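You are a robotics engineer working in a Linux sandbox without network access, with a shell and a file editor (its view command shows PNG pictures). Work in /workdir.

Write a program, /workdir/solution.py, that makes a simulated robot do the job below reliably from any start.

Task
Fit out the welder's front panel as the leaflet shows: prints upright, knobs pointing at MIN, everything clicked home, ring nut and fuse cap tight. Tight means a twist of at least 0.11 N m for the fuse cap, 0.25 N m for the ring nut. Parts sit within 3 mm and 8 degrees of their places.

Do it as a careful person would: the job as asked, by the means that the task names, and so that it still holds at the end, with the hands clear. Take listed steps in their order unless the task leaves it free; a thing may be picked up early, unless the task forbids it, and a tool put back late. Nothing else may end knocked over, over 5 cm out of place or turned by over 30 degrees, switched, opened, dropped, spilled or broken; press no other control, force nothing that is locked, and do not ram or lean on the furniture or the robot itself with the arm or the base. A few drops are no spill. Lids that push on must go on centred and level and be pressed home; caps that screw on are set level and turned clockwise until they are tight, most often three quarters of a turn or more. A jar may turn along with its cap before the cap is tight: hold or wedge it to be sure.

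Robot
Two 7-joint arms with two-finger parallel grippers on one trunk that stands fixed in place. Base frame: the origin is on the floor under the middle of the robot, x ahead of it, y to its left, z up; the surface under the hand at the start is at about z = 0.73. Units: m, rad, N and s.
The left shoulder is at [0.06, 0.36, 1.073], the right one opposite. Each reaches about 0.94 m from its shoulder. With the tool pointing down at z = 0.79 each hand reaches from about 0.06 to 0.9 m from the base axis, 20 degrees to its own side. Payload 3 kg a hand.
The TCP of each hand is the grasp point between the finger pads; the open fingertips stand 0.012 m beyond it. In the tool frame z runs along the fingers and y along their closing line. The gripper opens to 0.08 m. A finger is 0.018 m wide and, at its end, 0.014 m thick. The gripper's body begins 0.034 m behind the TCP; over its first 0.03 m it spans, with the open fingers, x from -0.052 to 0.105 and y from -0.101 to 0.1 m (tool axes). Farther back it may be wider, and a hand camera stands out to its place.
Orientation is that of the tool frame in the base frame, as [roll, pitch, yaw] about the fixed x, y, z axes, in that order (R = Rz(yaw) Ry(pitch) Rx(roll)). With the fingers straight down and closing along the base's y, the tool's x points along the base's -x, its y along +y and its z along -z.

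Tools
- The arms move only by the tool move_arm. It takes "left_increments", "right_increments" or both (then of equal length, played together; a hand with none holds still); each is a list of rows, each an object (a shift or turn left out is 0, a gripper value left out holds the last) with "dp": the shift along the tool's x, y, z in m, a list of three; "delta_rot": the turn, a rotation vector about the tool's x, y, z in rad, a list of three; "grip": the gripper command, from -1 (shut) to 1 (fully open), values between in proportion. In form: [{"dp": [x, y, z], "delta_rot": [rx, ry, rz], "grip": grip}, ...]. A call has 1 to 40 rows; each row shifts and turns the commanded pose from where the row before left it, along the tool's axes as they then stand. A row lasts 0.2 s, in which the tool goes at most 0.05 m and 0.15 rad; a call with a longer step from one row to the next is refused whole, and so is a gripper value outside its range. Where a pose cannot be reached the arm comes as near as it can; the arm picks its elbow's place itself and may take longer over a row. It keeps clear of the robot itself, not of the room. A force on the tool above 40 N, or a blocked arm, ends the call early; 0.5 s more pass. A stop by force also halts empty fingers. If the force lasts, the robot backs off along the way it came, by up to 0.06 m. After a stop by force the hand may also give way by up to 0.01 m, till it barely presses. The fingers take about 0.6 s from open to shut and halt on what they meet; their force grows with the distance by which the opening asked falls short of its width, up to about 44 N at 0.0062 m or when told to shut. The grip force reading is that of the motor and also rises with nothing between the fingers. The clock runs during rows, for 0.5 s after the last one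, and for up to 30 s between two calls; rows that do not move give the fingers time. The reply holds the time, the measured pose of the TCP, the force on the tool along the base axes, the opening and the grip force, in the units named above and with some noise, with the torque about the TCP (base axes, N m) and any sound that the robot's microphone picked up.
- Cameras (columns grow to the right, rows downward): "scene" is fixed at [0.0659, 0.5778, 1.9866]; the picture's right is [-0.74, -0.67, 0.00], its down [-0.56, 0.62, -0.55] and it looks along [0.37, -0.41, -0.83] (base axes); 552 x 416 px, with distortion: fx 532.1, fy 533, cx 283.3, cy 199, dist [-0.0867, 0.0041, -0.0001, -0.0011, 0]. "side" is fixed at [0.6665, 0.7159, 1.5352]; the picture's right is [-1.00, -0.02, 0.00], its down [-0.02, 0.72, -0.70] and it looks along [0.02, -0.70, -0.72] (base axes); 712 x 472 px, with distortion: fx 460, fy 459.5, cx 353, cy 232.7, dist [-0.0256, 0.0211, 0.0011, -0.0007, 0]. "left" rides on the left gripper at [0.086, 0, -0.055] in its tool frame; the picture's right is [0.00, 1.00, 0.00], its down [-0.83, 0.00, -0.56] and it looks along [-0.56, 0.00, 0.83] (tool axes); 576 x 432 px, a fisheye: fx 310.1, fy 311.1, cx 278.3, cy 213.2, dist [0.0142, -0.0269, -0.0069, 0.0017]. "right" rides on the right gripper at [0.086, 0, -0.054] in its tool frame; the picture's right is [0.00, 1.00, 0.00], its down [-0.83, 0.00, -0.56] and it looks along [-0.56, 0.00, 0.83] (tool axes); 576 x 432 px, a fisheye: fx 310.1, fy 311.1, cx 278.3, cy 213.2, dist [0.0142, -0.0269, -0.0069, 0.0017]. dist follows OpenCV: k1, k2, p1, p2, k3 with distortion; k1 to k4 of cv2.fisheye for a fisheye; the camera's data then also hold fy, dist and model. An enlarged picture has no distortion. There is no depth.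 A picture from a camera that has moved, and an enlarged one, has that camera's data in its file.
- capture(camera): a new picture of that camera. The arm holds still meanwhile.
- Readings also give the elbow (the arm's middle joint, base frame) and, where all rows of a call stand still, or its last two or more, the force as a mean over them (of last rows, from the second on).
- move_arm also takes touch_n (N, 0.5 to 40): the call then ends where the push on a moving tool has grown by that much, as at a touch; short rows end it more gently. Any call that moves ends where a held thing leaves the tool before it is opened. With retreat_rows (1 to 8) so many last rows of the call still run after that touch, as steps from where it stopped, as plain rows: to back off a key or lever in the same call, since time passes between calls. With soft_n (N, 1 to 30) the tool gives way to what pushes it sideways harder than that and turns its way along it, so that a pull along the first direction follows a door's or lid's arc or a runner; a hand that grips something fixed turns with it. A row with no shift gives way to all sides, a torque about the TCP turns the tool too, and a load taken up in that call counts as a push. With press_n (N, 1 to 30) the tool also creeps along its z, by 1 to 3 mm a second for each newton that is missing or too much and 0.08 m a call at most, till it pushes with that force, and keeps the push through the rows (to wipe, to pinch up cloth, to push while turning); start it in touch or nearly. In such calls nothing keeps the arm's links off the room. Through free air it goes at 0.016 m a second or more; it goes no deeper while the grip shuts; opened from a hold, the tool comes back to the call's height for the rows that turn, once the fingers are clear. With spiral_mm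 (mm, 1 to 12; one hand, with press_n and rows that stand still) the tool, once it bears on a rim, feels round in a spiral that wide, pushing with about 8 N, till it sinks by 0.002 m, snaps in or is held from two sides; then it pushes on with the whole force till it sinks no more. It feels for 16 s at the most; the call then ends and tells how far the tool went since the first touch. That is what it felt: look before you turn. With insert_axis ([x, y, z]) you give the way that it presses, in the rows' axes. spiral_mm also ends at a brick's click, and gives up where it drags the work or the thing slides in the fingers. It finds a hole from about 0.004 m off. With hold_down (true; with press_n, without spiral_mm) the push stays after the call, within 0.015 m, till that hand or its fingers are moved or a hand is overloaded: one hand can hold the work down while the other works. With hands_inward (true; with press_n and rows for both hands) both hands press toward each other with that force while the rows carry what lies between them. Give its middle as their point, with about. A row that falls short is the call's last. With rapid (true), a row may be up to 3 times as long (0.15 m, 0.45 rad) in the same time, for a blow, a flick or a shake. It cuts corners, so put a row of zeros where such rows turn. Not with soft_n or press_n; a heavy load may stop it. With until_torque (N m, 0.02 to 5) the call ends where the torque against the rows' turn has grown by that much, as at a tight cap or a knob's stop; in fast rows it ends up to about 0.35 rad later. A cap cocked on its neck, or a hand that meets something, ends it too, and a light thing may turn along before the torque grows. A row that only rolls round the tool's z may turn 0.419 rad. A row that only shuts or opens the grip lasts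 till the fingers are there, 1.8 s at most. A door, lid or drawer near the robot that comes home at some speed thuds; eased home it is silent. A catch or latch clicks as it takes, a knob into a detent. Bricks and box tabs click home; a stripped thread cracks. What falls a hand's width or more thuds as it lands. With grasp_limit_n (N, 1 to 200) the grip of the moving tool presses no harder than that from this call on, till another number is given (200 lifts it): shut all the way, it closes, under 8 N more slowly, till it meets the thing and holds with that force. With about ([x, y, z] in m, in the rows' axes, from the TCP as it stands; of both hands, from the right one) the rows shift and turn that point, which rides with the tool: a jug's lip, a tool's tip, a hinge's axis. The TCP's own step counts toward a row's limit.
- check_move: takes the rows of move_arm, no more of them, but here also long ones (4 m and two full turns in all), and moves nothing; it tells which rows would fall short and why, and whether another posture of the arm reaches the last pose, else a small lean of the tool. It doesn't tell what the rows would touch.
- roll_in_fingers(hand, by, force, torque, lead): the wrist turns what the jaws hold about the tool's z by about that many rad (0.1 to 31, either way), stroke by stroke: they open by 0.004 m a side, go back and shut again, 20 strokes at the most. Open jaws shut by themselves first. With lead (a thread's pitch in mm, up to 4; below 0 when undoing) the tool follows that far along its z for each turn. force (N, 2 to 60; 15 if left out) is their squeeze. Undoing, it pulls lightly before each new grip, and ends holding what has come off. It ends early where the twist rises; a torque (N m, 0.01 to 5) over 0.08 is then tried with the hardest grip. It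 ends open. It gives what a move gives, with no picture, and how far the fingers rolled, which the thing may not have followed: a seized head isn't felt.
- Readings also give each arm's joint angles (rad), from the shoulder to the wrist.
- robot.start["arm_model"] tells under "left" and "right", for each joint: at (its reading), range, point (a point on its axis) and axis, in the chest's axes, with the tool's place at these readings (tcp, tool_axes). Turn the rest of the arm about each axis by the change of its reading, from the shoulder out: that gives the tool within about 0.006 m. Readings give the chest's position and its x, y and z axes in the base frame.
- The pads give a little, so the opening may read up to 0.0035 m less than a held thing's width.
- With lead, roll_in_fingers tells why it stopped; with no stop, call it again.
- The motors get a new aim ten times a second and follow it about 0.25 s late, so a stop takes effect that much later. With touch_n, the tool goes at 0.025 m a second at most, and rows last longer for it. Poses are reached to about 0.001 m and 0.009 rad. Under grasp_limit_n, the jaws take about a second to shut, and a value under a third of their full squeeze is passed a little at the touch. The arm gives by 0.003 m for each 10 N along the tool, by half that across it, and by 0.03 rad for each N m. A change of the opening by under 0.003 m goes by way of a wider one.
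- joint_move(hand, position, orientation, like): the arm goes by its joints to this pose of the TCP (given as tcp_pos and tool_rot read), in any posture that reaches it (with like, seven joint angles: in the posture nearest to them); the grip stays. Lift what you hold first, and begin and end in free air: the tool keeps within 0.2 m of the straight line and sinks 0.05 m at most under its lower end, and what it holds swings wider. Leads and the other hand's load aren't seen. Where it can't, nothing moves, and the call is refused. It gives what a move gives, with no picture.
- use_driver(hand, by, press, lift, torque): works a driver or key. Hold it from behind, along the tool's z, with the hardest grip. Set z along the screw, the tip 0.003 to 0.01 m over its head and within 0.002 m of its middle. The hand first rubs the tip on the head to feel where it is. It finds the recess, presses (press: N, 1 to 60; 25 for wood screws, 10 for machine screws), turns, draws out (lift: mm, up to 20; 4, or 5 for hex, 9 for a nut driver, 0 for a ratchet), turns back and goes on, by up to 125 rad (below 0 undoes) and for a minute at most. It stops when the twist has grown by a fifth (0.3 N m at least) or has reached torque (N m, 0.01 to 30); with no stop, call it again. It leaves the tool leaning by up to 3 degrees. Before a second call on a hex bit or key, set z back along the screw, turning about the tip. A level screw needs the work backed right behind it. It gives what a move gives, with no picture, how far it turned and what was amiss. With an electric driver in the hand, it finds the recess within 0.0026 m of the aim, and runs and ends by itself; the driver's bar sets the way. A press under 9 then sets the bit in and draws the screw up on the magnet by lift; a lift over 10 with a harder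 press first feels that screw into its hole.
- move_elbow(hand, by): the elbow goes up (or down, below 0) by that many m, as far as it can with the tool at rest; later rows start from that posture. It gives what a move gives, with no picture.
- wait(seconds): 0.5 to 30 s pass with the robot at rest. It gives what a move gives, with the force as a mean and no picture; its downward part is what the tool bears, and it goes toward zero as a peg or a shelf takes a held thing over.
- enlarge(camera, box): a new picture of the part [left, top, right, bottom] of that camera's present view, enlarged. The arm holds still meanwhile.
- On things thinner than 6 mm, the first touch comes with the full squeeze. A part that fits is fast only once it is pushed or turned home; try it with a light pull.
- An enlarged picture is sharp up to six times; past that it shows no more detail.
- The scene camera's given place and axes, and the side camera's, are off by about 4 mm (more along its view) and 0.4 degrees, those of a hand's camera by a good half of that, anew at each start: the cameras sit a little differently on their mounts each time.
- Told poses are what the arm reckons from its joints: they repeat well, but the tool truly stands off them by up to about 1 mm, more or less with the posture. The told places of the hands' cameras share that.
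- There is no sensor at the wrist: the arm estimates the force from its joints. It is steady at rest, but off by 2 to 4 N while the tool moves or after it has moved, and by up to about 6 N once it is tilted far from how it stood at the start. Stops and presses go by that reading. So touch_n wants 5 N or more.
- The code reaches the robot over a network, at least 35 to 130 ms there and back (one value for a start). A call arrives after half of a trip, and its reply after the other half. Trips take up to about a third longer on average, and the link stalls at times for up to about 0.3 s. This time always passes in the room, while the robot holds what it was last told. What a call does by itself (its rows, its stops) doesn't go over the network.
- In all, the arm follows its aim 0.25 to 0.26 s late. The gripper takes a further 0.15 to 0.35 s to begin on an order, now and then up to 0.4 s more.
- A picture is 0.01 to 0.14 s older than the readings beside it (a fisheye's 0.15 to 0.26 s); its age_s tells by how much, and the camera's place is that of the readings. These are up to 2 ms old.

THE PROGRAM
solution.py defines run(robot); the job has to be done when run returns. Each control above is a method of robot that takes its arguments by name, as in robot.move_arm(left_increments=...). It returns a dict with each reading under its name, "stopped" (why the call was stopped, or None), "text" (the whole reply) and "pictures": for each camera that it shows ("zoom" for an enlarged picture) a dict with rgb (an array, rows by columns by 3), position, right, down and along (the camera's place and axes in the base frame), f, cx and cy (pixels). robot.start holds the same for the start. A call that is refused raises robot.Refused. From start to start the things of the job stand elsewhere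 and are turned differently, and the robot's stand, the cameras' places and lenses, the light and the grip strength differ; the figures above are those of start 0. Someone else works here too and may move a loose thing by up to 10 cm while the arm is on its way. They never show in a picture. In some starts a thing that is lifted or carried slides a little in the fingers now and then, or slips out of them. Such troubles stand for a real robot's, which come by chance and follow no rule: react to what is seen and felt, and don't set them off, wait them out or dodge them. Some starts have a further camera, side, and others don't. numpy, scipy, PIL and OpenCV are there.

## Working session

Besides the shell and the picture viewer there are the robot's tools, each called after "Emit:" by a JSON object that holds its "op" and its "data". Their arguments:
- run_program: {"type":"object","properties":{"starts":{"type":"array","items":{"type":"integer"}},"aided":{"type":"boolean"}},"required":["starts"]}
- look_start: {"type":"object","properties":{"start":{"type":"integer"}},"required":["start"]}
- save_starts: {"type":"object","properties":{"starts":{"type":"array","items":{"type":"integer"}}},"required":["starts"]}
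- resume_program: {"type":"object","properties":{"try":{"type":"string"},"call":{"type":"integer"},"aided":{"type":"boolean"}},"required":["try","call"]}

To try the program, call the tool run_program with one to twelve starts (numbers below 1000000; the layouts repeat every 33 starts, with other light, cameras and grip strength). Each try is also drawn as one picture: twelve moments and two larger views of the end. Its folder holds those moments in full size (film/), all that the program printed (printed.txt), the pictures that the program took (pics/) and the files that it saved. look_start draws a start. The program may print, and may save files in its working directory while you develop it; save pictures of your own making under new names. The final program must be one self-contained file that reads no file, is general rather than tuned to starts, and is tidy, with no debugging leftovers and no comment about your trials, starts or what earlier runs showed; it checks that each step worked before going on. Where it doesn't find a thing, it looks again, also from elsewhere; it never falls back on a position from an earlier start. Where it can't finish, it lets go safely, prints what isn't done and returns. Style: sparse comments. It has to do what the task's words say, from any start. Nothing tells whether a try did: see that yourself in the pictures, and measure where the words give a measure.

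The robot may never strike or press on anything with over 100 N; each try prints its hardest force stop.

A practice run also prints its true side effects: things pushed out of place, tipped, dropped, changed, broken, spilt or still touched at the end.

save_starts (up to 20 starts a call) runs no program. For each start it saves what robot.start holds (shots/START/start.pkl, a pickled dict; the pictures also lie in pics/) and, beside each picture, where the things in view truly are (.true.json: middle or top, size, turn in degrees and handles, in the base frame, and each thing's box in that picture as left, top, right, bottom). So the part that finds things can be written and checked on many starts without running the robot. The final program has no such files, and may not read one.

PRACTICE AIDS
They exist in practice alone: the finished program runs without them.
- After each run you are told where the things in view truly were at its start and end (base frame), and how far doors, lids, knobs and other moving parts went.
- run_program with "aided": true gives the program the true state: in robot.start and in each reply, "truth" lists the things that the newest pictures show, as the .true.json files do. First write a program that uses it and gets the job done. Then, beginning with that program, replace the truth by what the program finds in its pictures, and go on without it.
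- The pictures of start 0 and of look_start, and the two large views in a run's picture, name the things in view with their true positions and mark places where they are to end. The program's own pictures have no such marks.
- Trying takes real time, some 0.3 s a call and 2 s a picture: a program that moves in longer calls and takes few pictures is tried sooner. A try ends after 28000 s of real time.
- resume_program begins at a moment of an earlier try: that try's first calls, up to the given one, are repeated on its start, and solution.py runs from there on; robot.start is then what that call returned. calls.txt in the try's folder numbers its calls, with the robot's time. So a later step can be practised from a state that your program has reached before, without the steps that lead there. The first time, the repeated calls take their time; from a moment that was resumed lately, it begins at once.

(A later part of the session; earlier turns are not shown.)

View /workdir/view/scene0.png

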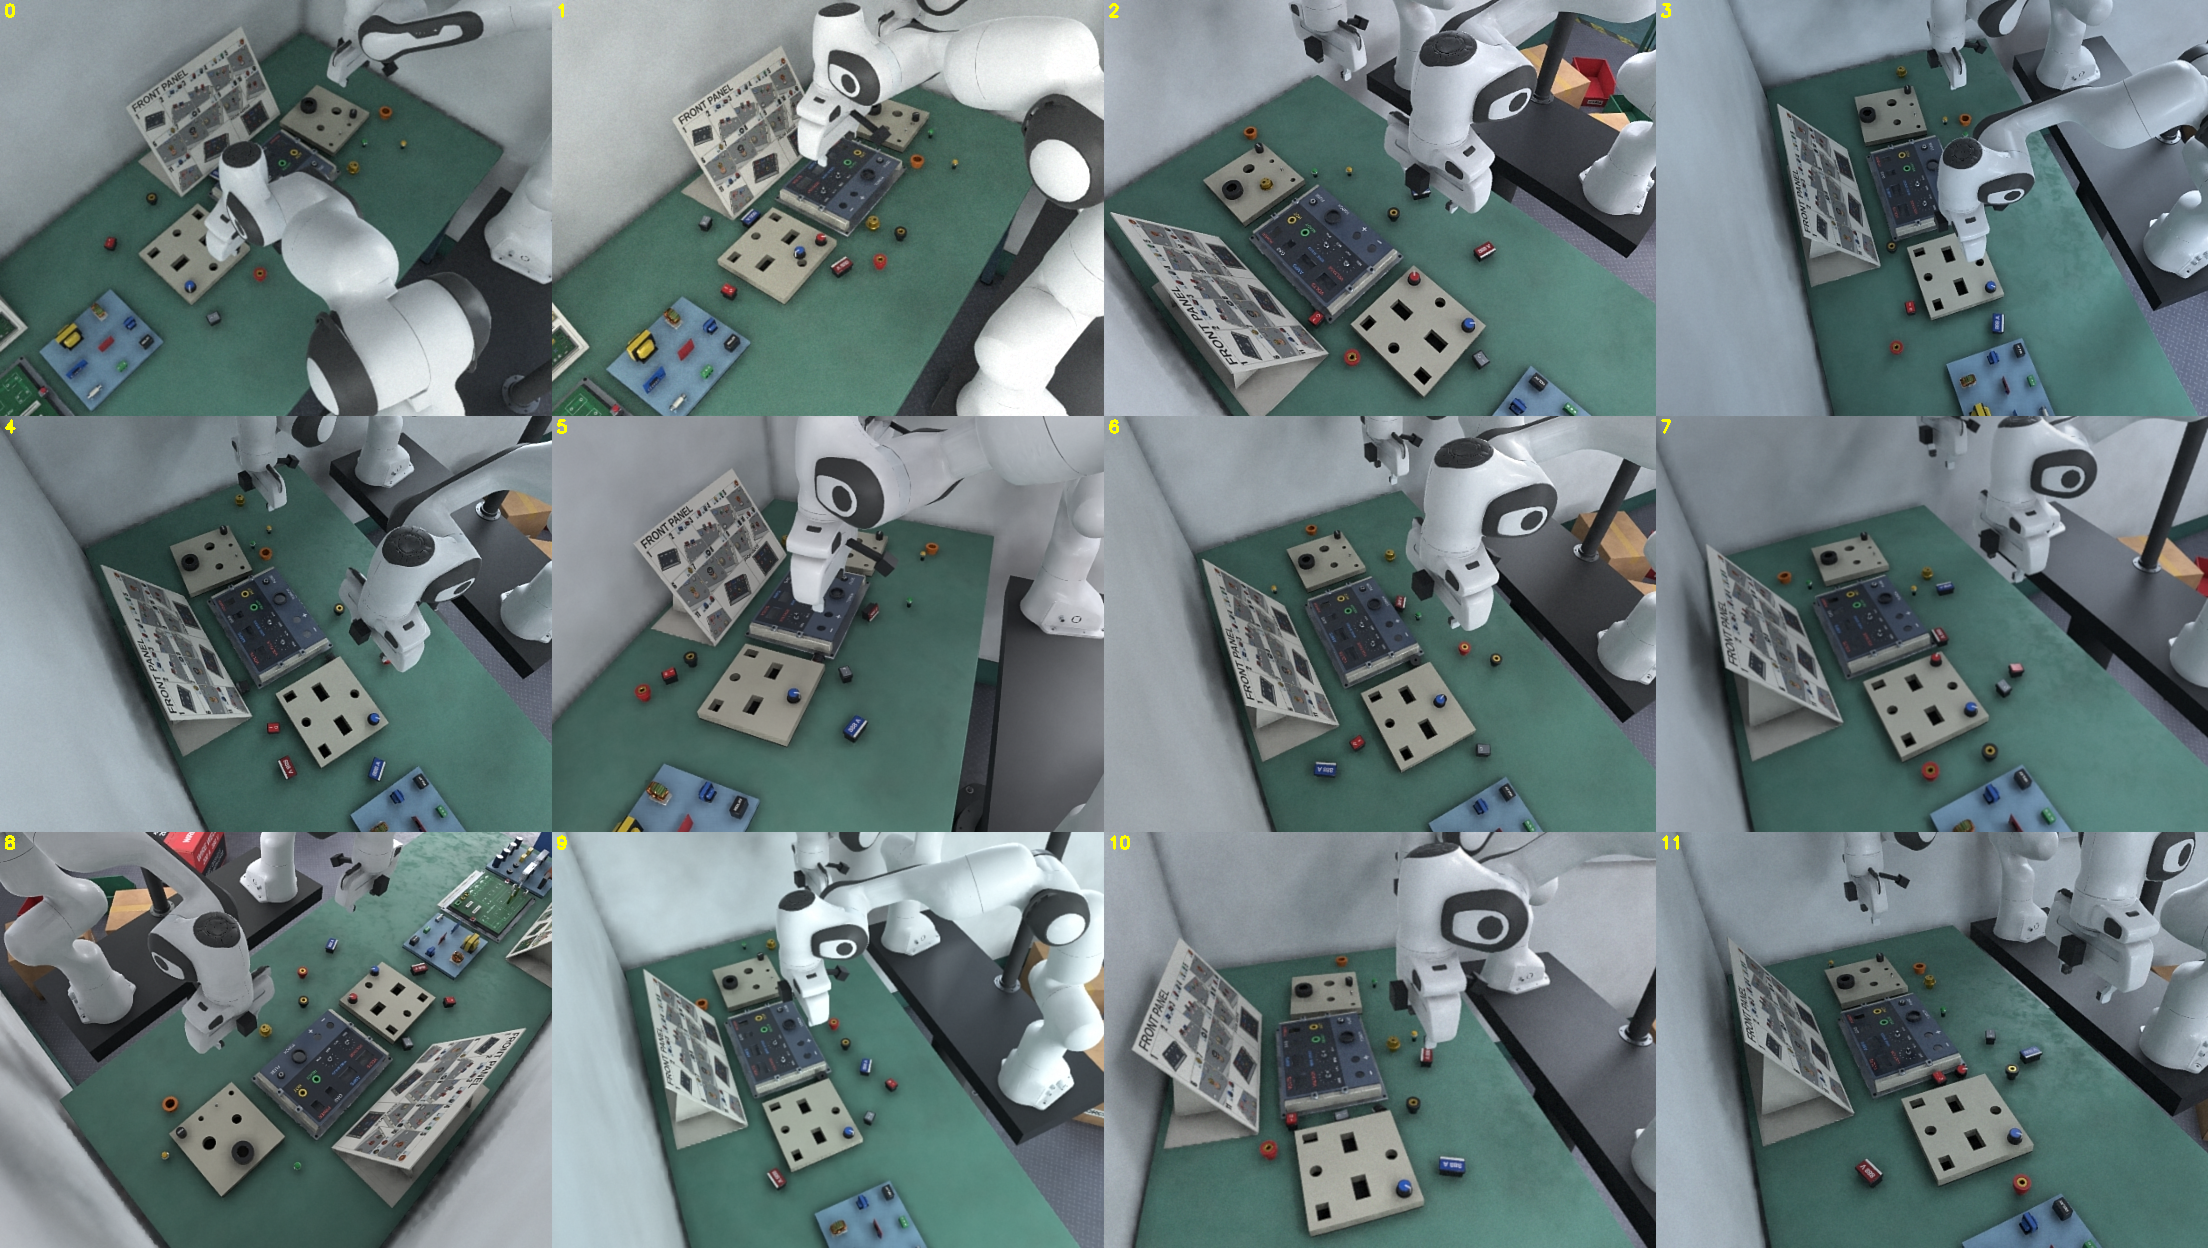

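```bash
cd /workdir; cat > dev/tab.py <<'E'
import json,glob,collections
T={}
for s in range(40):
    d={}
    for f in glob.glob(f'shots/{s}/pics/*.true.json'):
        for t in json.load(open(f))['things']: d[t['name']]=t
    T[s]=d
names=sorted({n for d in T.values() for n in d})
if __name__=='__main__':
    print(names)
    for n in names:
        print('==',n, [T[s][n]['size'] for s in T if n in T[s]][0], set(k for s in T if n in T[s] for k in T[s][n]))
        print(' | '.join(f"{s}:{T[s][n]['centre'][0]:.3f},{T[s][n]['centre'][1]:.3f},{T[s][n]['centre'][2]:.3f} y{T[s][n]['yaw']:.0f}"+(f" T{T[s][n]['tilt']}" if T[s][n]['tilt'] else '') for s in range(35) if n in T[s]))
E
python3 dev/tab.py; ls shots/*/pics/000_side.png | wc -l
```

```text
['amp meter', 'control parts board', 'fuse cap', 'gas rocker', 'insulating bush', 'minus terminal', 'overheat lens', 'panel fuse', 'plus terminal', 'power rocker', 'ready lens', 'ring nut', 'speed knob', 'torch connector', 'torch parts board', 'volt meter', 'voltage knob']
== amp meter [0.049, 0.03, 0.024] {'tilt', 'box', 'name', 'size', 'yaw', 'foot_top_z', 'centre'}
0:0.789,0.029,0.747 y-177 T16 | 1:0.777,0.232,0.742 y91 | 2:0.421,-0.013,0.742 y151 | 3:0.593,0.402,0.742 y-114 | 4:0.690,0.457,0.742 y-146 | 5:0.435,0.158,0.742 y-106 | 6:0.897,0.256,0.742 y-30 | 7:0.468,-0.196,0.742 y-9 | 8:0.386,0.282,0.742 y112 | 9:0.447,0.120,0.742 y-126 | 10:0.470,0.239,0.742 y-21 | 11:0.390,0.225,0.742 y178 | 12:0.474,0.213,0.742 y115 | 13:0.678,0.509,0.742 y-34 | 14:0.473,0.274,0.742 y11 | 15:0.464,0.079,0.742 y-108 | 16:0.839,0.331,0.742 y17 | 17:0.639,0.446,0.742 y4 | 18:0.929,0.235,0.742 y21 | 19:0.898,0.227,0.742 y-146 | 20:0.440,0.252,0.742 y88 | 21:0.446,0.067,0.742 y-123 | 22:0.517,0.103,0.742 y118 | 23:0.851,0.317,0.742 y160 | 24:0.608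,0.445,0.742 y-105 | 25:0.616,0.277,0.742 y129 | 26:0.622,0.495,0.742 y104 | 27:0.792,0.256,0.742 y-15 | 28:0.880,0.268,0.742 y-104 | 29:0.677,0.408,0.742 y-33 | 30:0.828,0.375,0.742 y44 | 31:0.597,0.380,0.742 y45 | 32:0.405,0.440,0.742 y71 | 33:0.789,0.029,0.747 y-177 T16 | 34:0.777,0.232,0.742 y91
== control parts board [0.21, 0.2, 0.024] {'tilt', 'box', 'name', 'size', 'yaw', 'foot_top_z', 'centre'}
0:0.667,0.238,0.742 y-91 | 1:0.650,0.280,0.742 y-90 | 2:0.700,0.230,0.742 y-90 | 3:0.650,0.230,0.742 y-90 | 4:0.700,0.280,0.742 y-90 | 5:0.650,0.130,0.742 y-90 | 6:0.650,0.230,0.742 y-90 | 7:0.700,0.130,0.742 y-90 | 9:0.663,0.224,0.742 y-89 | 10:0.647,0.192,0.742 y-88 | 12:0.650,0.230,0.742 y-90 | 13:0.650,0.330,0.742 y-90 | 15:0.700,0.280,0.742 y-90 | 16:0.650,0.230,0.742 y-90 | 17:0.594,0.274,0.742 y-93 | 18:0.700,0.230,0.742 y-90 | 19:0.686,0.117,0.742 y-87 | 20:0.700,0.180,0.742 y-90 | 21:0.700,0.280,0.742 y-90 | 22:0.761,0.219,0.742 y-95 | 23:0.640,0.285,0.742 y-89 | 24:0.700,0.280,0.742 y-90 | 25:0.796,0.139,0.742 y-96 | 26:0.661,0.328,0.742 y-89 | 27:0.650,0.230,0.742 y-90 | 29:0.650,0.230,0.742 y-90 | 30:0.650,0.230,0.742 y-90 | 31:0.650,0.230,0.742 y-90 | 33:0.667,0.238,0.742 y-91
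== fuse cap [0.023, 0.023, 0.023] {'tilt', 'box', 'name', 'size', 'yaw', 'foot_top_z', 'centre'}
0:0.642,-0.408,0.765 y-69 | 1:0.621,-0.373,0.765 y-134 | 2:0.638,-0.440,0.765 y-90 | 3:0.581,-0.430,0.765 y-94 | 4:0.669,-0.373,0.765 y-96 | 5:0.574,-0.537,0.765 y-89 | 6:0.574,-0.446,0.765 y-90 | 7:0.584,-0.552,0.765 y-93 | 8:0.538,-0.449,0.765 y-92 | 9:0.576,-0.456,0.765 y11 | 10:0.547,-0.425,0.765 y-60 | 11:0.574,-0.346,0.765 y-90 | 12:0.627,-0.453,0.765 y-89 | 13:0.656,-0.405,0.765 y-78 | 14:0.610,-0.398,0.765 y-99 | 15:0.631,-0.398,0.765 y-92 | 16:0.574,-0.414,0.765 y41 | 17:0.574,-0.396,0.765 y-90 | 18:0.657,-0.466,0.765 y-156 | 19:0.671,-0.572,0.765 y-85 | 20:0.624,-0.496,0.765 y-90 | 21:0.626,-0.358,0.765 y126 | 22:0.728,-0.434,0.765 y-85 | 23:0.602,-0.429,0.765 y-87 | 24:0.628,-0.408,0.765 y-11 | 25:0.677,-0.525,0.765 y-90 | 26:0.574,-0.346,0.765 y-90 | 27:0.641,-0.505,0.765 y-78 | 28:0.670,-0.441,0.765 y-83 | 29:0.563,-0.400,0.765 y-176 | 30:0.573,-0.414,0.765 y102 | 31:0.512,-0.373,0.765 y-143 | 32:0.577,-0.353,0.765 y-92 | 33:0.642,-0.408,0.765 y-69 | 34:0.621,-0.372,0.765 y-134
== gas rocker [0.025, 0.032, 0.03] {'tilt', 'box', 'name', 'size', 'yaw', 'foot_top_z', 'centre'}
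0:0.498,0.334,0.745 y-20 | 1:0.861,0.311,0.745 y-166 | 2:0.663,0.371,0.745 y-15 | 3:0.488,0.044,0.745 y-119 | 4:0.861,0.114,0.742 y175 T82 | 5:0.499,0.029,0.745 y38 | 6:0.561,0.382,0.745 y58 | 7:0.527,0.186,0.745 y-172 | 8:0.779,0.148,0.745 y-126 | 9:0.515,0.277,0.745 y-50 | 10:0.651,0.073,0.745 y91 | 11:0.444,0.125,0.745 y151 | 12:0.749,0.373,0.745 y29 | 13:0.795,0.059,0.745 y-168 | 14:0.855,0.115,0.742 y-9 T82 | 15:0.552,-0.007,0.745 y80 | 16:0.418,0.079,0.745 y104 | 17:0.762,0.390,0.745 y166 | 18:0.727,0.108,0.752 y-55 T2 | 19:0.823,0.179,0.745 y-168 | 20:0.722,0.342,0.745 y-41 | 21:0.459,0.359,0.745 y92 | 22:0.573,-0.073,0.745 y-166 | 23:0.781,0.273,0.745 y-166 | 24:0.549,0.210,0.745 y115 | 25:0.911,0.293,0.745 y30 | 26:0.877,0.350,0.745 y-135 | 27:0.510,0.325,0.745 y122 | 28:0.456,0.025,0.745 y171 | 29:0.799,0.181,0.745 y18 | 30:0.611,0.356,0.745 y93 | 31:0.412,0.265,0.745 y-113 | 32:0.427,0.187,0.745 y-51 | 33:0.498,0.334,0.745 y-20 | 34:0.860,0.312,0.745 y-166
== insulating bush [0.039, 0.039, 0.022] {'tilt', 'box', 'name', 'size', 'yaw', 'foot_top_z', 'centre'}
0:0.579,-0.497,0.741 y100 | 1:0.529,-0.212,0.741 y168 | 2:0.611,-0.535,0.741 y-93 | 3:0.438,-0.261,0.741 y-32 | 4:0.594,-0.234,0.741 y-177 | 5:0.407,-0.554,0.741 y-31 | 6:0.637,-0.540,0.741 y37 | 7:0.871,-0.479,0.741 y126 | 8:0.452,-0.422,0.741 y-72 | 9:0.824,-0.329,0.741 y-167 | 10:0.545,-0.595,0.741 y-62 | 11:0.472,-0.265,0.741 y129 | 12:0.457,-0.120,0.741 y-157 | 13:0.399,-0.277,0.741 y26 | 14:0.762,-0.198,0.741 y42 | 15:0.533,-0.460,0.741 y135 | 16:0.486,-0.261,0.741 y100 | 17:0.421,-0.207,0.741 y-103 | 18:0.514,-0.187,0.741 y108 | 19:0.483,-0.323,0.741 y166 | 20:0.647,-0.570,0.741 y-158 | 21:0.891,-0.234,0.741 y-66 | 22:0.546,-0.466,0.741 y-67 | 23:0.634,-0.199,0.741 y158 | 24:0.553,-0.383,0.741 y25 |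 25:0.564,-0.548,0.741 y-16 | 26:0.790,-0.068,0.745 y-90 T19 | 27:0.568,-0.240,0.745 y171 T19 | 28:0.554,-0.164,0.741 y-27 | 29:0.685,-0.503,0.741 y-71 | 30:0.491,-0.221,0.741 y-102 | 31:0.836,-0.421,0.741 y139 | 32:0.599,-0.155,0.741 y95 | 33:0.579,-0.497,0.741 y100 | 34:0.529,-0.212,0.741 y168
== minus terminal [0.032, 0.032, 0.03] {'tilt', 'box', 'name', 'size', 'yaw', 'foot_top_z', 'centre'}
0:0.874,0.205,0.745 y99 | 1:0.432,0.065,0.745 y-46 | 2:0.527,-0.011,0.745 y-100 | 3:0.788,0.110,0.745 y-119 | 4:0.517,0.055,0.745 y19 | 5:0.848,0.109,0.745 y110 | 6:0.390,0.200,0.745 y-37 | 7:0.644,0.306,0.745 y-146 | 8:0.477,0.048,0.745 y-154 | 9:0.466,0.020,0.745 y165 | 10:0.498,0.079,0.745 y99 | 11:0.465,0.259,0.745 y165 | 12:0.425,0.103,0.745 y95 | 13:0.791,0.230,0.745 y-115 | 14:0.856,0.233,0.745 y-31 | 15:0.664,0.451,0.745 y-152 | 16:0.657,0.402,0.745 y-164 | 17:0.778,0.197,0.745 y86 | 18:0.533,0.040,0.745 y-59 | 19:0.523,0.052,0.745 y-106 | 20:0.892,0.267,0.745 y-157 | 21:0.830,0.207,0.745 y-39 | 22:0.899,0.370,0.745 y-154 | 23:0.493,0.120,0.745 y-32 | 24:0.823,0.158,0.745 y141 | 25:0.545,0.099,0.745 y-31 | 26:0.488,0.270,0.745 y134 | 27:0.430,0.224,0.745 y162 | 28:0.524,0.323,0.745 y59 | 29:0.770,0.404,0.745 y-135 | 30:0.823,0.172,0.745 y-112 | 31:0.445,0.034,0.745 y33 | 32:0.902,0.357,0.745 y-34 | 33:0.874,0.205,0.745 y99 | 34:0.432,0.065,0.745 y-46
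== overheat lens [0.017, 0.017, 0.03] {'tilt', 'box', 'name', 'size', 'yaw', 'foot_top_z', 'centre'}
0:0.462,-0.425,0.745 y-9 | 1:0.432,-0.258,0.745 y-111 | 2:0.507,-0.202,0.745 y21 | 3:0.501,-0.276,0.745 y30 | 4:0.535,-0.313,0.745 y131 | 5:0.425,-0.499,0.745 y-154 | 6:0.839,-0.318,0.745 y25 | 7:0.553,-0.229,0.745 y-107 | 8:0.549,-0.511,0.745 y-103 | 9:0.493,-0.433,0.745 y-80 | 10:0.425,-0.146,0.745 y-130 | 11:0.720,-0.405,0.745 y-166 | 12:0.474,-0.046,0.745 y-147 | 13:0.507,0.139,0.745 y39 | 14:0.529,-0.108,0.745 y-53 | 15:0.916,-0.228,0.745 y24 | 16:0.431,-0.270,0.745 y44 | 17:0.794,-0.164,0.738 y-57 T80 | 18:0.455,-0.287,0.745 y153 | 19:0.674,-0.349,0.745 y18 | 20:0.450,-0.503,0.745 y-168 | 21:0.469,-0.343,0.745 y19 | 22:0.566,-0.366,0.745 y151 | 23:0.447,-0.021,0.745 y-44 | 24:0.459,-0.091,0.745 y-164 | 25:0.896,-0.486,0.745 y45 | 26:0.485,-0.133,0.745 y111 | 27:0.532,-0.355,0.745 y4 | 28:0.556,-0.024,0.745 y-71 | 29:0.795,-0.238,0.745 y-94 | 30:0.819,-0.338,0.745 y-160 | 31:0.763,-0.291,0.745 y148 | 32:0.451,-0.046,0.745 y83 | 33:0.462,-0.425,0.745 y-9 | 34:0.432,-0.258,0.745 y-111
== panel fuse [0.006, 0.006, 0.032] {'tilt', 'box', 'name', 'size', 'yaw', 'foot_top_z', 'centre'}
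0:0.625,-0.324,0.750 y-85 | 1:0.616,-0.301,0.750 y-86 | 2:0.638,-0.334,0.750 y-90 | 3:0.589,-0.323,0.750 y-94 | 4:0.679,-0.267,0.750 y-96 | 5:0.573,-0.430,0.750 y-89 | 6:0.574,-0.339,0.750 y-90 | 7:0.589,-0.446,0.750 y-93 | 8:0.541,-0.342,0.750 y-92 | 9:0.574,-0.340,0.750 y-90 | 10:0.551,-0.368,0.750 y-95 | 11:0.574,-0.239,0.750 y-90 | 12:0.626,-0.346,0.750 y-89 | 13:0.634,-0.301,0.750 y-78 | 14:0.627,-0.293,0.750 y-99 | 15:0.634,-0.291,0.750 y-92 | 16:0.562,-0.326,0.750 y-88 | 17:0.574,-0.289,0.750 y-90 | 18:0.642,-0.359,0.750 y-89 | 20:0.624,-0.389,0.750 y-90 | 21:0.620,-0.270,0.750 y-92 | 22:0.719,-0.327,0.750 y-85 | 23:0.597,-0.322,0.750 y-87 | 24:0.627,-0.312,0.750 y-91 | 25:0.677,-0.418,0.750 y-90 | 26:0.574,-0.239,0.750 y-90 | 27:0.619,-0.401,0.750 y-78 | 28:0.657,-0.335,0.750 y-83 | 29:0.571,-0.329,0.750 y-86 | 30:0.560,-0.327,0.750 y-91 | 31:0.539,-0.327,0.750 y-109 | 32:0.580,-0.246,0.750 y-92 | 33:0.625,-0.324,0.750 y-85 | 34:0.616,-0.301,0.750 y-86
== plus terminal [0.032, 0.032, 0.03] {'tilt', 'box', 'name', 'size', 'yaw', 'foot_top_z', 'centre'}
0:0.492,0.174,0.745 y43 | 1:0.429,0.170,0.745 y146 | 2:0.846,0.180,0.745 y117 | 3:0.853,0.380,0.745 y-175 | 4:0.495,0.246,0.745 y135 | 5:0.891,0.230,0.745 y153 | 6:0.444,0.131,0.745 y0 | 7:0.764,0.288,0.745 y3 | 8:0.399,0.128,0.745 y-129 | 9:0.465,-0.069,0.745 y104 | 10:0.803,0.121,0.745 y-41 | 11:0.607,0.511,0.745 y-139 | 12:0.858,0.329,0.745 y-146 | 13:0.423,0.155,0.745 y-123 | 14:0.527,0.189,0.745 y-25 | 15:0.925,0.290,0.745 y91 | 16:0.513,0.344,0.745 y81 | 17:0.498,0.048,0.745 y62 | 18:0.510,0.238,0.745 y51 | 19:0.496,-0.225,0.745 y-176 | 20:0.509,-0.026,0.745 y177 | 21:0.496,0.285,0.745 y-179 | 22:0.560,0.251,0.745 y-140 | 23:0.390,0.166,0.745 y-55 | 24:0.889,0.420,0.745 y-37 | 25:0.639,0.177,0.745 y95 | 26:0.431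,0.159,0.745 y-68 | 27:0.788,0.163,0.745 y-20 | 28:0.690,0.451,0.745 y-68 | 29:0.781,0.122,0.745 y31 | 30:0.444,0.091,0.745 y61 | 31:0.854,0.239,0.745 y177 | 32:0.500,0.188,0.745 y83 | 33:0.492,0.174,0.745 y43 | 34:0.429,0.170,0.745 y146
== power rocker [0.025, 0.032, 0.03] {'tilt', 'box', 'name', 'size', 'yaw', 'foot_top_z', 'centre'}
0:0.851,0.372,0.745 y32 | 1:0.669,0.436,0.745 y-83 | 2:0.843,0.062,0.745 y-83 | 3:0.791,0.292,0.745 y175 | 4:0.848,0.247,0.745 y-116 | 5:0.868,0.167,0.745 y137 | 6:0.809,0.234,0.745 y98 | 7:0.471,0.155,0.745 y-104 | 8:0.787,0.358,0.745 y141 | 9:0.411,0.206,0.745 y14 | 10:0.754,0.057,0.745 y-3 | 11:0.625,0.207,0.745 y-171 | 12:0.800,0.252,0.745 y110 | 13:0.501,0.517,0.745 y-103 | 14:0.820,0.432,0.745 y-80 | 15:0.875,0.271,0.745 y13 | 16:0.888,0.149,0.745 y156 | 17:0.855,0.287,0.745 y67 | 18:0.465,0.016,0.745 y10 | 19:0.650,0.288,0.745 y-89 | 20:0.864,0.181,0.745 y82 | 21:0.911,0.291,0.745 y-91 | 22:0.842,0.387,0.745 y169 | 23:0.483,0.332,0.745 y-39 | 24:0.744,0.456,0.745 y-103 | 25:0.502,-0.099,0.745 y-20 | 26:0.745,0.471,0.745 y76 | 27:0.787,0.101,0.745 y59 | 28:0.460,0.117,0.745 y126 | 29:0.465,0.312,0.745 y22 | 30:0.580,0.418,0.745 y-114 | 31:0.760,0.372,0.745 y-151 | 32:0.919,0.276,0.745 y138 | 33:0.851,0.372,0.745 y32 | 34:0.669,0.436,0.745 y-83
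== ready lens [0.017, 0.017, 0.03] {'tilt', 'box', 'name', 'size', 'yaw', 'foot_top_z', 'centre'}
0:0.554,-0.351,0.745 y-150 | 1:0.553,-0.348,0.745 y-33 | 2:0.577,-0.267,0.745 y-115 | 3:0.461,-0.197,0.745 y125 | 4:0.611,-0.286,0.745 y6 | 5:0.418,-0.266,0.745 y-1 | 6:0.498,-0.025,0.745 y-55 | 7:0.814,-0.403,0.745 y-100 | 8:0.789,-0.307,0.745 y113 | 9:0.606,-0.564,0.745 y166 | 10:0.468,-0.426,0.745 y-28 | 11:0.506,-0.022,0.745 y60 | 12:0.576,-0.494,0.745 y-162 | 13:0.648,-0.155,0.745 y-175 | 14:0.690,-0.497,0.745 y-51 | 15:0.565,-0.266,0.745 y-175 | 16:0.777,-0.297,0.745 y-19 | 17:0.801,-0.203,0.745 y-38 | 18:0.559,-0.241,0.745 y160 | 19:0.739,-0.652,0.745 y-139 | 20:0.827,-0.403,0.745 y-47 | 21:0.859,-0.324,0.745 y-104 | 22:0.754,-0.503,0.745 y45 | 23:0.467,-0.390,0.745 y-26 | 24:0.533,0.010,0.745 y1 | 25:0.681,-0.599,0.745 y57 | 26:0.826,-0.251,0.745 y178 | 27:0.519,0.033,0.745 y122 | 28:0.600,-0.506,0.745 y-169 | 29:0.507,-0.318,0.745 y-176 | 30:0.580,-0.519,0.745 y73 | 31:0.458,-0.204,0.745 y-79 | 32:0.400,-0.382,0.745 y-25 | 33:0.554,-0.351,0.745 y-150 | 34:0.554,-0.348,0.745 y-33
== ring nut [0.052, 0.052, 0.022] {'tilt', 'box', 'name', 'size', 'yaw', 'foot_top_z', 'centre'}
0:0.766,-0.343,0.765 y-85 | 1:0.755,-0.339,0.765 y6 | 2:0.777,-0.364,0.765 y-90 | 3:0.734,-0.366,0.765 y-94 | 4:0.814,-0.310,0.765 y-96 | 5:0.696,-0.463,0.765 y167 | 6:0.712,-0.370,0.765 y-90 | 7:0.726,-0.484,0.765 y-93 | 8:0.679,-0.376,0.765 y-92 | 9:0.712,-0.370,0.765 y-90 | 10:0.686,-0.410,0.765 y-95 | 11:0.711,-0.257,0.765 y31 | 12:0.765,-0.375,0.765 y-89 | 13:0.776,-0.302,0.765 y-78 | 14:0.759,-0.345,0.765 y-99 | 15:0.772,-0.325,0.765 y-92 | 16:0.702,-0.351,0.765 y-88 | 17:0.700,-0.327,0.765 y158 | 18:0.781,-0.388,0.765 y-89 | 19:0.817,-0.501,0.765 y-19 | 20:0.762,-0.420,0.765 y-90 | 21:0.758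,-0.304,0.765 y-92 | 22:0.860,-0.347,0.765 y-85 | 23:0.745,-0.364,0.765 y89 | 24:0.769,-0.322,0.765 y-19 | 25:0.816,-0.449,0.765 y-90 | 26:0.712,-0.270,0.765 y-90 | 27:0.760,-0.402,0.765 y-78 | 28:0.799,-0.348,0.765 y-83 | 29:0.692,-0.314,0.765 y152 | 30:0.699,-0.358,0.765 y-91 | 31:0.661,-0.400,0.765 y-109 | 32:0.718,-0.281,0.765 y-92 | 33:0.766,-0.343,0.765 y-85 | 34:0.755,-0.338,0.765 y6
== speed knob [0.029, 0.029, 0.019] {'tilt', 'box', 'name', 'size', 'yaw', 'foot_top_z', 'centre'}
0:0.596,0.318,0.763 y-91 | 1:0.597,0.263,0.763 y-152 | 2:0.628,0.309,0.763 y-90 | 3:0.578,0.309,0.763 y-90 | 4:0.628,0.359,0.763 y-90 | 5:0.577,0.136,0.763 y-34 | 6:0.590,0.236,0.763 y-22 | 7:0.628,0.209,0.763 y-90 | 8:0.560,0.280,0.763 y3 | 9:0.590,0.302,0.763 y-89 | 10:0.573,0.268,0.763 y-88 | 11:0.565,0.423,0.763 y-93 | 12:0.587,0.253,0.763 y112 | 13:0.560,0.415,0.763 y-30 | 14:0.628,0.359,0.763 y-90 | 15:0.608,0.265,0.763 y-104 | 16:0.584,0.329,0.763 y127 | 17:0.527,0.284,0.763 y-94 | 18:0.617,0.328,0.763 y-35 | 19:0.610,0.191,0.763 y-87 | 20:0.606,0.332,0.739 y93 T180 | 21:0.647,0.452,0.739 y-2 T180 | 22:0.704,0.212,0.763 y-110 | 23:0.586,0.258,0.763 y134 | 24:0.628,0.359,0.763 y-90 | 25:0.732,0.224,0.763 y-96 | 26:0.585,0.331,0.763 y153 | 27:0.578,0.309,0.763 y-90 | 28:0.634,0.371,0.763 y157 | 29:0.585,0.385,0.739 y-177 T180 | 30:0.576,0.238,0.763 y-119 | 31:0.578,0.309,0.763 y-90 | 32:0.583,0.406,0.763 y-86 | 33:0.596,0.318,0.763 y-91 | 34:0.597,0.263,0.763 y-152
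== torch connector [0.036, 0.036, 0.036] {'tilt', 'box', 'name', 'size', 'yaw', 'foot_top_z', 'centre'}
0:0.521,-0.253,0.748 y121 | 1:0.507,0.075,0.748 y115 | 2:0.700,-0.320,0.754 y-90 | 3:0.573,-0.532,0.748 y-155 | 4:0.555,-0.478,0.748 y153 | 5:0.850,-0.430,0.748 y129 | 6:0.454,-0.285,0.748 y-121 | 7:0.484,-0.281,0.748 y15 | 8:0.469,-0.100,0.748 y91 | 9:0.514,-0.524,0.748 y84 | 10:0.487,-0.125,0.748 y-25 | 11:0.480,-0.169,0.748 y94 | 12:0.522,-0.341,0.748 y130 | 13:0.511,-0.125,0.748 y109 | 14:0.494,-0.225,0.748 y-50 | 15:0.518,-0.065,0.748 y171 | 16:0.475,-0.046,0.748 y16 | 17:0.806,-0.289,0.748 y-153 | 18:0.499,-0.092,0.748 y18 | 19:0.536,-0.437,0.748 y6 | 20:0.486,-0.210,0.748 y-101 | 21:0.422,-0.187,0.748 y-15 | 22:0.623,-0.303,0.748 y33 | 23:0.516,-0.325,0.748 y131 | 24:0.949,-0.362,0.748 y90 | 25:0.490,-0.270,0.748 y113 | 26:0.424,-0.188,0.748 y-47 | 27:0.398,-0.173,0.748 y7 | 28:0.476,-0.202,0.748 y170 | 29:0.480,-0.170,0.748 y-93 | 30:0.415,-0.183,0.748 y113 | 31:0.470,-0.083,0.748 y-47 | 32:0.464,0.040,0.748 y-136 | 33:0.521,-0.253,0.748 y121 | 34:0.507,0.075,0.748 y115
== torch parts board [0.2, 0.2, 0.024] {'tilt', 'box', 'name', 'size', 'yaw', 'foot_top_z', 'centre'}
8:0.617,-0.374,0.742 y-92 | 11:0.650,-0.270,0.742 y-90 | 14:0.698,-0.335,0.742 y-99 | 19:0.741,-0.490,0.742 y-85 | 28:0.737,-0.356,0.742 y-83 | 32:0.656,-0.279,0.742 y-92 | 34:0.695,-0.326,0.742 y-86
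== volt meter [0.049, 0.03, 0.024] {'tilt', 'box', 'name', 'size', 'yaw', 'foot_top_z', 'centre'}
0:0.516,0.024,0.742 y73 | 1:0.497,0.231,0.742 y74 | 2:0.449,0.220,0.742 y165 | 3:0.450,-0.021,0.742 y-168 | 4:0.868,0.343,0.742 y84 | 5:0.507,-0.196,0.744 y-104 T81 | 6:0.523,-0.089,0.746 y-125 T12 | 7:0.575,-0.029,0.742 y86 | 8:0.649,0.401,0.742 y-119 | 9:0.802,0.338,0.742 y102 | 10:0.420,-0.062,0.742 y70 | 11:0.845,0.367,0.742 y-70 | 12:0.489,0.015,0.742 y159 | 13:0.459,0.086,0.742 y-89 | 14:0.656,0.452,0.742 y108 | 15:0.443,0.377,0.742 y76 | 16:0.492,0.432,0.742 y-161 | 17:0.551,0.457,0.742 y-14 | 18:0.536,0.329,0.742 y-30 | 19:0.887,0.080,0.742 y159 | 20:0.531,0.175,0.742 y112 | 21:0.531,-0.037,0.742 y162 | 22:0.589,0.004,0.742 y-23 | 23:0.522,-0.058,0.746 y-31 T11 | 24:0.521,0.349,0.742 y-14 | 25:0.576,-0.242,0.742 y-87 | 26:0.422,0.370,0.742 y-159 | 27:0.919,0.274,0.742 y-136 | 28:0.882,0.348,0.742 y-100 | 29:0.472,0.055,0.742 y50 | 30:0.890,0.224,0.742 y8 | 31:0.491,0.101,0.742 y139 | 32:0.507,0.435,0.742 y-8 | 33:0.516,0.024,0.742 y73 | 34:0.497,0.232,0.742 y74
== voltage knob [0.029, 0.029, 0.019] {'tilt', 'box', 'name', 'size', 'yaw', 'foot_top_z', 'centre'}
0:0.594,0.161,0.763 y-1 | 1:0.578,0.201,0.763 y0 | 2:0.628,0.152,0.763 y0 | 3:0.578,0.152,0.763 y0 | 4:0.621,0.163,0.744 y-178 T101 | 5:0.574,0.006,0.743 y-166 T99 | 6:0.579,0.098,0.743 y28 T154 | 7:0.628,0.052,0.763 y0 | 8:0.578,0.152,0.763 y0 | 9:0.577,0.097,0.743 y32 T153 | 10:0.571,0.071,0.743 y-158 T100 | 11:0.567,0.201,0.743 y-57 T18 | 12:0.578,0.151,0.763 y0 | 13:0.616,0.204,0.744 y145 T101 | 14:0.675,0.148,0.743 y-13 T101 | 15:0.628,0.202,0.763 y0 | 16:0.578,0.152,0.763 y0 | 17:0.519,0.199,0.763 y-3 | 18:0.628,0.152,0.763 y0 | 19:0.630,-0.006,0.747 y142 T62 | 20:0.628,0.102,0.763 y0 | 21:0.641,0.148,0.743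 y-33 T153 | 22:0.691,0.105,0.743 y-3 T102 | 23:0.583,0.147,0.744 y-147 T152 | 24:0.628,0.202,0.763 y0 | 25:0.700,0.054,0.763 y70 | 26:0.590,0.249,0.763 y1 | 27:0.578,0.101,0.744 y122 T18 | 28:0.627,0.195,0.763 y1 | 29:0.578,0.152,0.763 y0 | 30:0.578,0.152,0.763 y0 | 31:0.578,0.152,0.763 y0 | 32:0.593,0.249,0.763 y4 | 33:0.594,0.161,0.763 y-1 | 34:0.578,0.202,0.763 y0
40
```

Emit:
{"op": "look_start", "data": {"start": 2}}

```text
clock: 0.0
left_tcp_pos: [0.5976, 0.1459, 1.0516]
left_tool_rot: [3.141, 0.0, -3.14]
left_force: [0.0, 0.0, 0.0]
left_moment: [0.0, 0.0, 0.0]
left_opening: 0.0801
left_grip_force: 0.0
left_joint angles: [0.311, 0.11, 0.072, 1.981, -0.009, 1.051, 0.387]
left_elbow: [0.169, 0.3191, 1.3781]
right_tcp_pos: [0.4917, -0.242, 1.0665]
right_tool_rot: [3.142, 0.002, -3.142]
right_force: [0.0, 0.0, 0.0]
right_moment: [0.0, 0.0, 0.0]
right_opening: 0.0801
right_grip_force: 0.0
right_joint angles: [0.122, -0.298, 0.138, 2.403, 0.047, 1.031, 0.229]
right_elbow: [0.044, -0.3509, 1.399]
chest position: [0.0001, 0.0001, 1.0731]
chest axes: [[1.0, 0.0004, 0.0], [-0.0004, 1.0, 0.0], [0.0, 0.0, 1.0]]
pictures: runs/003_start2/pics/000_scene.png, runs/003_start2/pics/000_right.png, runs/003_start2/pics/000_left.png, runs/003_start2/pics/000_side.png
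```

```bash
cd /workdir; cat > solution.py <<'E'
import numpy as np, cv2
def run(robot):
    s=robot.start
    print({k:v for k,v in s.items() if k not in('pictures','text','arm_model')})
    r=robot.enlarge(camera='scene',box=[115,20,295,200])
    print(r['text']); print({k:v for k,v in r['pictures']['zoom'].items() if k!='rgb'}, r['pictures']['zoom']['rgb'].shape)
    r=robot.enlarge(camera='right',box=[280,240,540,432])
    print(r['text'])
    r=robot.enlarge(camera='right',box=[310,50,550,250])
    r=robot.enlarge(camera='side',box=[290,165,430,285])
    # look at the leaflet
    r=robot.move_arm(right_increments=[{'dp':[0.02,0.03,0.0]}]*7)
    print(r['text']); print(r.keys(), r['pictures'].keys())
    r=robot.move_arm(right_increments=[{'delta_rot':[0,-0.1,0.0]}]*10)
    print(r['text'])
    r=robot.capture(camera='right')
    print(r['text'])
E
```

```text
(no output)
```

Emit:
{"op": "run_program", "data": {"starts": [0], "aided": true}}

```text
start 0: the program ran to its end; ended at 5 s after 7 calls; force stops 0; side effects: none; picture: runs/004_start0/film.png
truly, at the start (base frame, m): insulating bush middle [0.579, -0.497, 0.741], turned 100.0 degrees; torch connector middle [0.521, -0.253, 0.748], turned 121.0 degrees; panel fuse middle [0.625, -0.324, 0.75], turned -85.0 degrees; volt meter middle [0.516, 0.024, 0.742], turned 73.0 degrees; amp meter middle [0.789, 0.029, 0.747], turned -177.0 degrees; gas rocker middle [0.498, 0.334, 0.745], turned -20.0 degrees; power rocker middle [0.851, 0.372, 0.745], turned 32.0 degrees; voltage knob middle [0.594, 0.161, 0.763], turned -1.0 degrees; speed knob middle [0.596, 0.318, 0.763], turned -91.0 degrees; ready lens middle [0.554, -0.351, 0.745], turned -150.0 degrees; overheat lens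 middle [0.462, -0.425, 0.745], turned -9.0 degrees; minus terminal middle [0.874, 0.205, 0.745], turned 99.0 degrees; plus terminal middle [0.492, 0.174, 0.745], turned 43.0 degrees; ring nut middle [0.766, -0.343, 0.765], turned -85.0 degrees; fuse cap middle [0.642, -0.408, 0.765], turned -69.0 degrees; control parts board middle [0.667, 0.238, 0.742], turned -91.0 degrees
truly, at the end (base frame, m): insulating bush middle [0.579, -0.497, 0.741], turned 100.0 degrees; torch connector middle [0.521, -0.253, 0.748], turned 121.0 degrees; panel fuse middle [0.625, -0.324, 0.75], turned -85.0 degrees; volt meter middle [0.516, 0.024, 0.742], turned 73.0 degrees; amp meter middle [0.789, 0.029, 0.747], turned -177.0 degrees; gas rocker middle [0.498, 0.334, 0.745], turned -20.0 degrees; power rocker middle [0.851, 0.372, 0.745], turned 32.0 degrees; voltage knob middle [0.594, 0.161, 0.763], turned -1.0 degrees; speed knob middle [0.596, 0.318, 0.763], turned -91.0 degrees; ready lens middle [0.554, -0.351, 0.745], turned -150.0 degrees; overheat lens middle [0.462, -0.425, 0.745], turned -9.0 degrees; minus terminal middle [0.874, 0.205, 0.745], turned 99.0 degrees; plus terminal middle [0.492, 0.174, 0.745], turned 43.0 degrees; ring nut middle [0.766, -0.343, 0.765], turned -85.0 degrees; fuse cap middle [0.642, -0.408, 0.765], turned -69.0 degrees; control parts board middle [0.667, 0.238, 0.742], turned -91.0 degrees
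foot_top_z': [0.754, 0.777]}, {'name': 'control parts board', 'centre': [0.667, 0.238, 0.742], 'size': [0.21, 0.2, 0.024], 'yaw': -91.0, 'tilt': 0, 'foot_top_z': [0.73, 0.754]}]}
2.28 times; it has an f, cx and cy of its own
{'position': array([0.0659, 0.5778, 1.9866]), 'right': array([-0.7419, -0.6705,  0.    ]), 'down': array([-0.5597,  0.6193, -0.5506]), 'along': array([ 0.3692, -0.4085, -0.8348]), 'f': 1212.6, 'cx': 457.5, 'cy': 414.7, 'age_s': 0.077} (417, 552, 3)
0.87 times; it has an f, cx and cy of its own
clock: 2.5
left_tcp_pos: [0.4894, 0.1986, 0.9876]
left_tool_rot: [-3.141, -0.002, -3.138]
left_force: [0.6, -0.7, -0.2]
left_moment: [0.09, 0.09, -0.11]
left_opening: 0.08
left_grip_force: 0.0
left_joint angles: [0.253, -0.148, 0.106, 2.473, 0.023, 0.819, 0.347]
left_elbow: [0.091, 0.3429, 1.398]
right_tcp_pos: [0.4464, -0.0839, 1.0546]
right_tool_rot: [-3.14, 0.002, 3.141]
right_force: [-0.7, 1.2, -0.2]
right_moment: [0.06, -0.29, -0.03]
right_opening: 0.08
right_grip_force: 0.1
right_joint angles: [0.311, -0.208, 0.3, 2.337, 0.068, 1.004, 0.567]
right_elbow: [0.0641, -0.333, 1.398]
right joints allow a turn about the tool's z of: [1.571, -4.189]
chest position: [0.0001, 0.0002, 1.0731]
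chest axes: [[1.0, 0.0, -0.0001], [0.0, 1.0, 0.0], [0.0001, 0.0, 1.0]]
dict_keys(['stopped', 'text', 'clock', 'left_tcp_pos', 'left_tool_rot', 'left_force', 'left_moment', 'left_opening', 'left_grip_force', 'left_joint angles', 'left_elbow', 'right_tcp_pos', 'right_tool_rot', 'right_force', 'right_moment', 'right_opening', 'right_grip_force', 'right_joint angles', 'right_elbow', "right joints allow a turn about the tool's z of", 'chest position', 'chest axes', 'truth', 'pictures']) dict_keys([])
clock: 5.2
left_tcp_pos: [0.4893, 0.1988, 0.9876]
left_tool_rot: [-3.141, -0.002, -3.138]
left_force: [0.3, -0.4, -0.2]
left_moment: [-0.1, 0.13, -0.07]
left_opening: 0.08
left_grip_force: 0.2
left_joint angles: [0.253, -0.148, 0.106, 2.473, 0.023, 0.819, 0.347]
left_elbow: [0.091, 0.3429, 1.398]
right_tcp_pos: [0.4462, -0.084, 1.0543]
right_tool_rot: [-3.14, 1.0, -3.136]
right_force: [-1.2, 0.5, -1.2]
right_moment: [0.1, -0.29, 0.0]
right_opening: 0.08
right_grip_force: 0.1
right_joint angles: [-0.443, -0.785, 1.072, 2.78, -0.73, -0.058, 1.524]
right_elbow: [-0.0859, -0.211, 1.3241]
right joints allow a turn about the tool's z of: [2.094, -5.585]
chest position: [-0.0001, 0.0004, 1.0731]
chest axes: [[1.0, 0.0, 0.0001], [0.0, 1.0, -0.0002], [-0.0001, 0.0002, 1.0]]
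taken
```

```bash
cd /workdir; ls -R runs | head -60; cat runs/004_start0/calls.txt; cat runs/004_start0/printed.txt | cut -c1-300
```

```text
runs:
003_start2
004_start0

runs/003_start2:
pics

runs/003_start2/pics:
000_left.json
000_left.png
000_right.json
000_right.png
000_scene.json
000_scene.png
000_side.json
000_side.png

runs/004_start0:
calls.txt
film
film.png
pics
printed.txt
solution.py

runs/004_start0/film:
00_0s.png
01_0s.png
02_0s.png
03_5s.png
04_5s.png
05_5s.png
06_5s.png
07_5s.png
08_5s.png
09_5s.png
10_5s.png
11_5s.png

runs/004_start0/pics:
000_left.json
000_left.png
000_right.json
000_right.png
000_scene.json
000_scene.png
000_side.json
000_side.png
001_zoom.json
001_zoom.png
002_zoom.json
002_zoom.png
003_zoom.json
003_zoom.png
004_zoom.json
004_zoom.png
008_right.json
008_right.png
1 0.1 s enlarge
2 0.2 s enlarge
3 0.3 s enlarge
4 0.6 s enlarge
5 2.5 s move_arm
6 5.2 s move_arm
7 5.3 s capture
{'stopped': None, 'clock': 0.0, 'left_tcp_pos': [0.4893, 0.1987, 0.9877], 'left_tool_rot': [-3.141, -0.002, -3.138], 'left_force': [0.0, 0.0, 0.0], 'left_moment': [0.0, 0.0, 0.0], 'left_opening': 0.08, 'left_grip_force': 0.0, 'left_joint angles': [0.253, -0.148, 0.106, 2.473, 0.023, 0.819, 0.347], '
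2.28 times; it has an f, cx and cy of its own
{'position': array([0.0659, 0.5778, 1.9866]), 'right': array([-0.7419, -0.6705,  0.    ]), 'down': array([-0.5597,  0.6193, -0.5506]), 'along': array([ 0.3692, -0.4085, -0.8348]), 'f': 1212.6, 'cx': 457.5, 'cy': 414.7, 'age_s': 0.077} (417, 552, 3)
0.87 times; it has an f, cx and cy of its own
clock: 2.5
left_tcp_pos: [0.4894, 0.1986, 0.9876]
left_tool_rot: [-3.141, -0.002, -3.138]
left_force: [0.6, -0.7, -0.2]
left_moment: [0.09, 0.09, -0.11]
left_opening: 0.08
left_grip_force: 0.0
left_joint angles: [0.253, -0.148, 0.106, 2.473, 0.023, 0.819, 0.347]
left_elbow: [0.091, 0.3429, 1.398]
right_tcp_pos: [0.4464, -0.0839, 1.0546]
right_tool_rot: [-3.14, 0.002, 3.141]
right_force: [-0.7, 1.2, -0.2]
right_moment: [0.06, -0.29, -0.03]
right_opening: 0.08
right_grip_force: 0.1
right_joint angles: [0.311, -0.208, 0.3, 2.337, 0.068, 1.004, 0.567]
right_elbow: [0.0641, -0.333, 1.398]
right joints allow a turn about the tool's z of: [1.571, -4.189]
chest position: [0.0001, 0.0002, 1.0731]
chest axes: [[1.0, 0.0, -0.0001], [0.0, 1.0, 0.0], [0.0001, 0.0, 1.0]]
dict_keys(['stopped', 'text', 'clock', 'left_tcp_pos', 'left_tool_rot', 'left_force', 'left_moment', 'left_opening', 'left_grip_force', 'left_joint angles', 'left_elbow', 'right_tcp_pos', 'right_tool_rot', 'right_force', 'right_moment', 'right_opening', 'right_grip_force', 'right_joint angles', 'rig
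clock: 5.2
left_tcp_pos: [0.4893, 0.1988, 0.9876]
left_tool_rot: [-3.141, -0.002, -3.138]
left_force: [0.3, -0.4, -0.2]
left_moment: [-0.1, 0.13, -0.07]
left_opening: 0.08
left_grip_force: 0.2
left_joint angles: [0.253, -0.148, 0.106, 2.473, 0.023, 0.819, 0.347]
left_elbow: [0.091, 0.3429, 1.398]
right_tcp_pos: [0.4462, -0.084, 1.0543]
right_tool_rot: [-3.14, 1.0, -3.136]
right_force: [-1.2, 0.5, -1.2]
right_moment: [0.1, -0.29, 0.0]
right_opening: 0.08
right_grip_force: 0.1
right_joint angles: [-0.443, -0.785, 1.072, 2.78, -0.73, -0.058, 1.524]
right_elbow: [-0.0859, -0.211, 1.3241]
right joints allow a turn about the tool's z of: [2.094, -5.585]
chest position: [-0.0001, 0.0004, 1.0731]
chest axes: [[1.0, 0.0, 0.0001], [0.0, 1.0, -0.0002], [-0.0001, 0.0002, 1.0]]
taken
```

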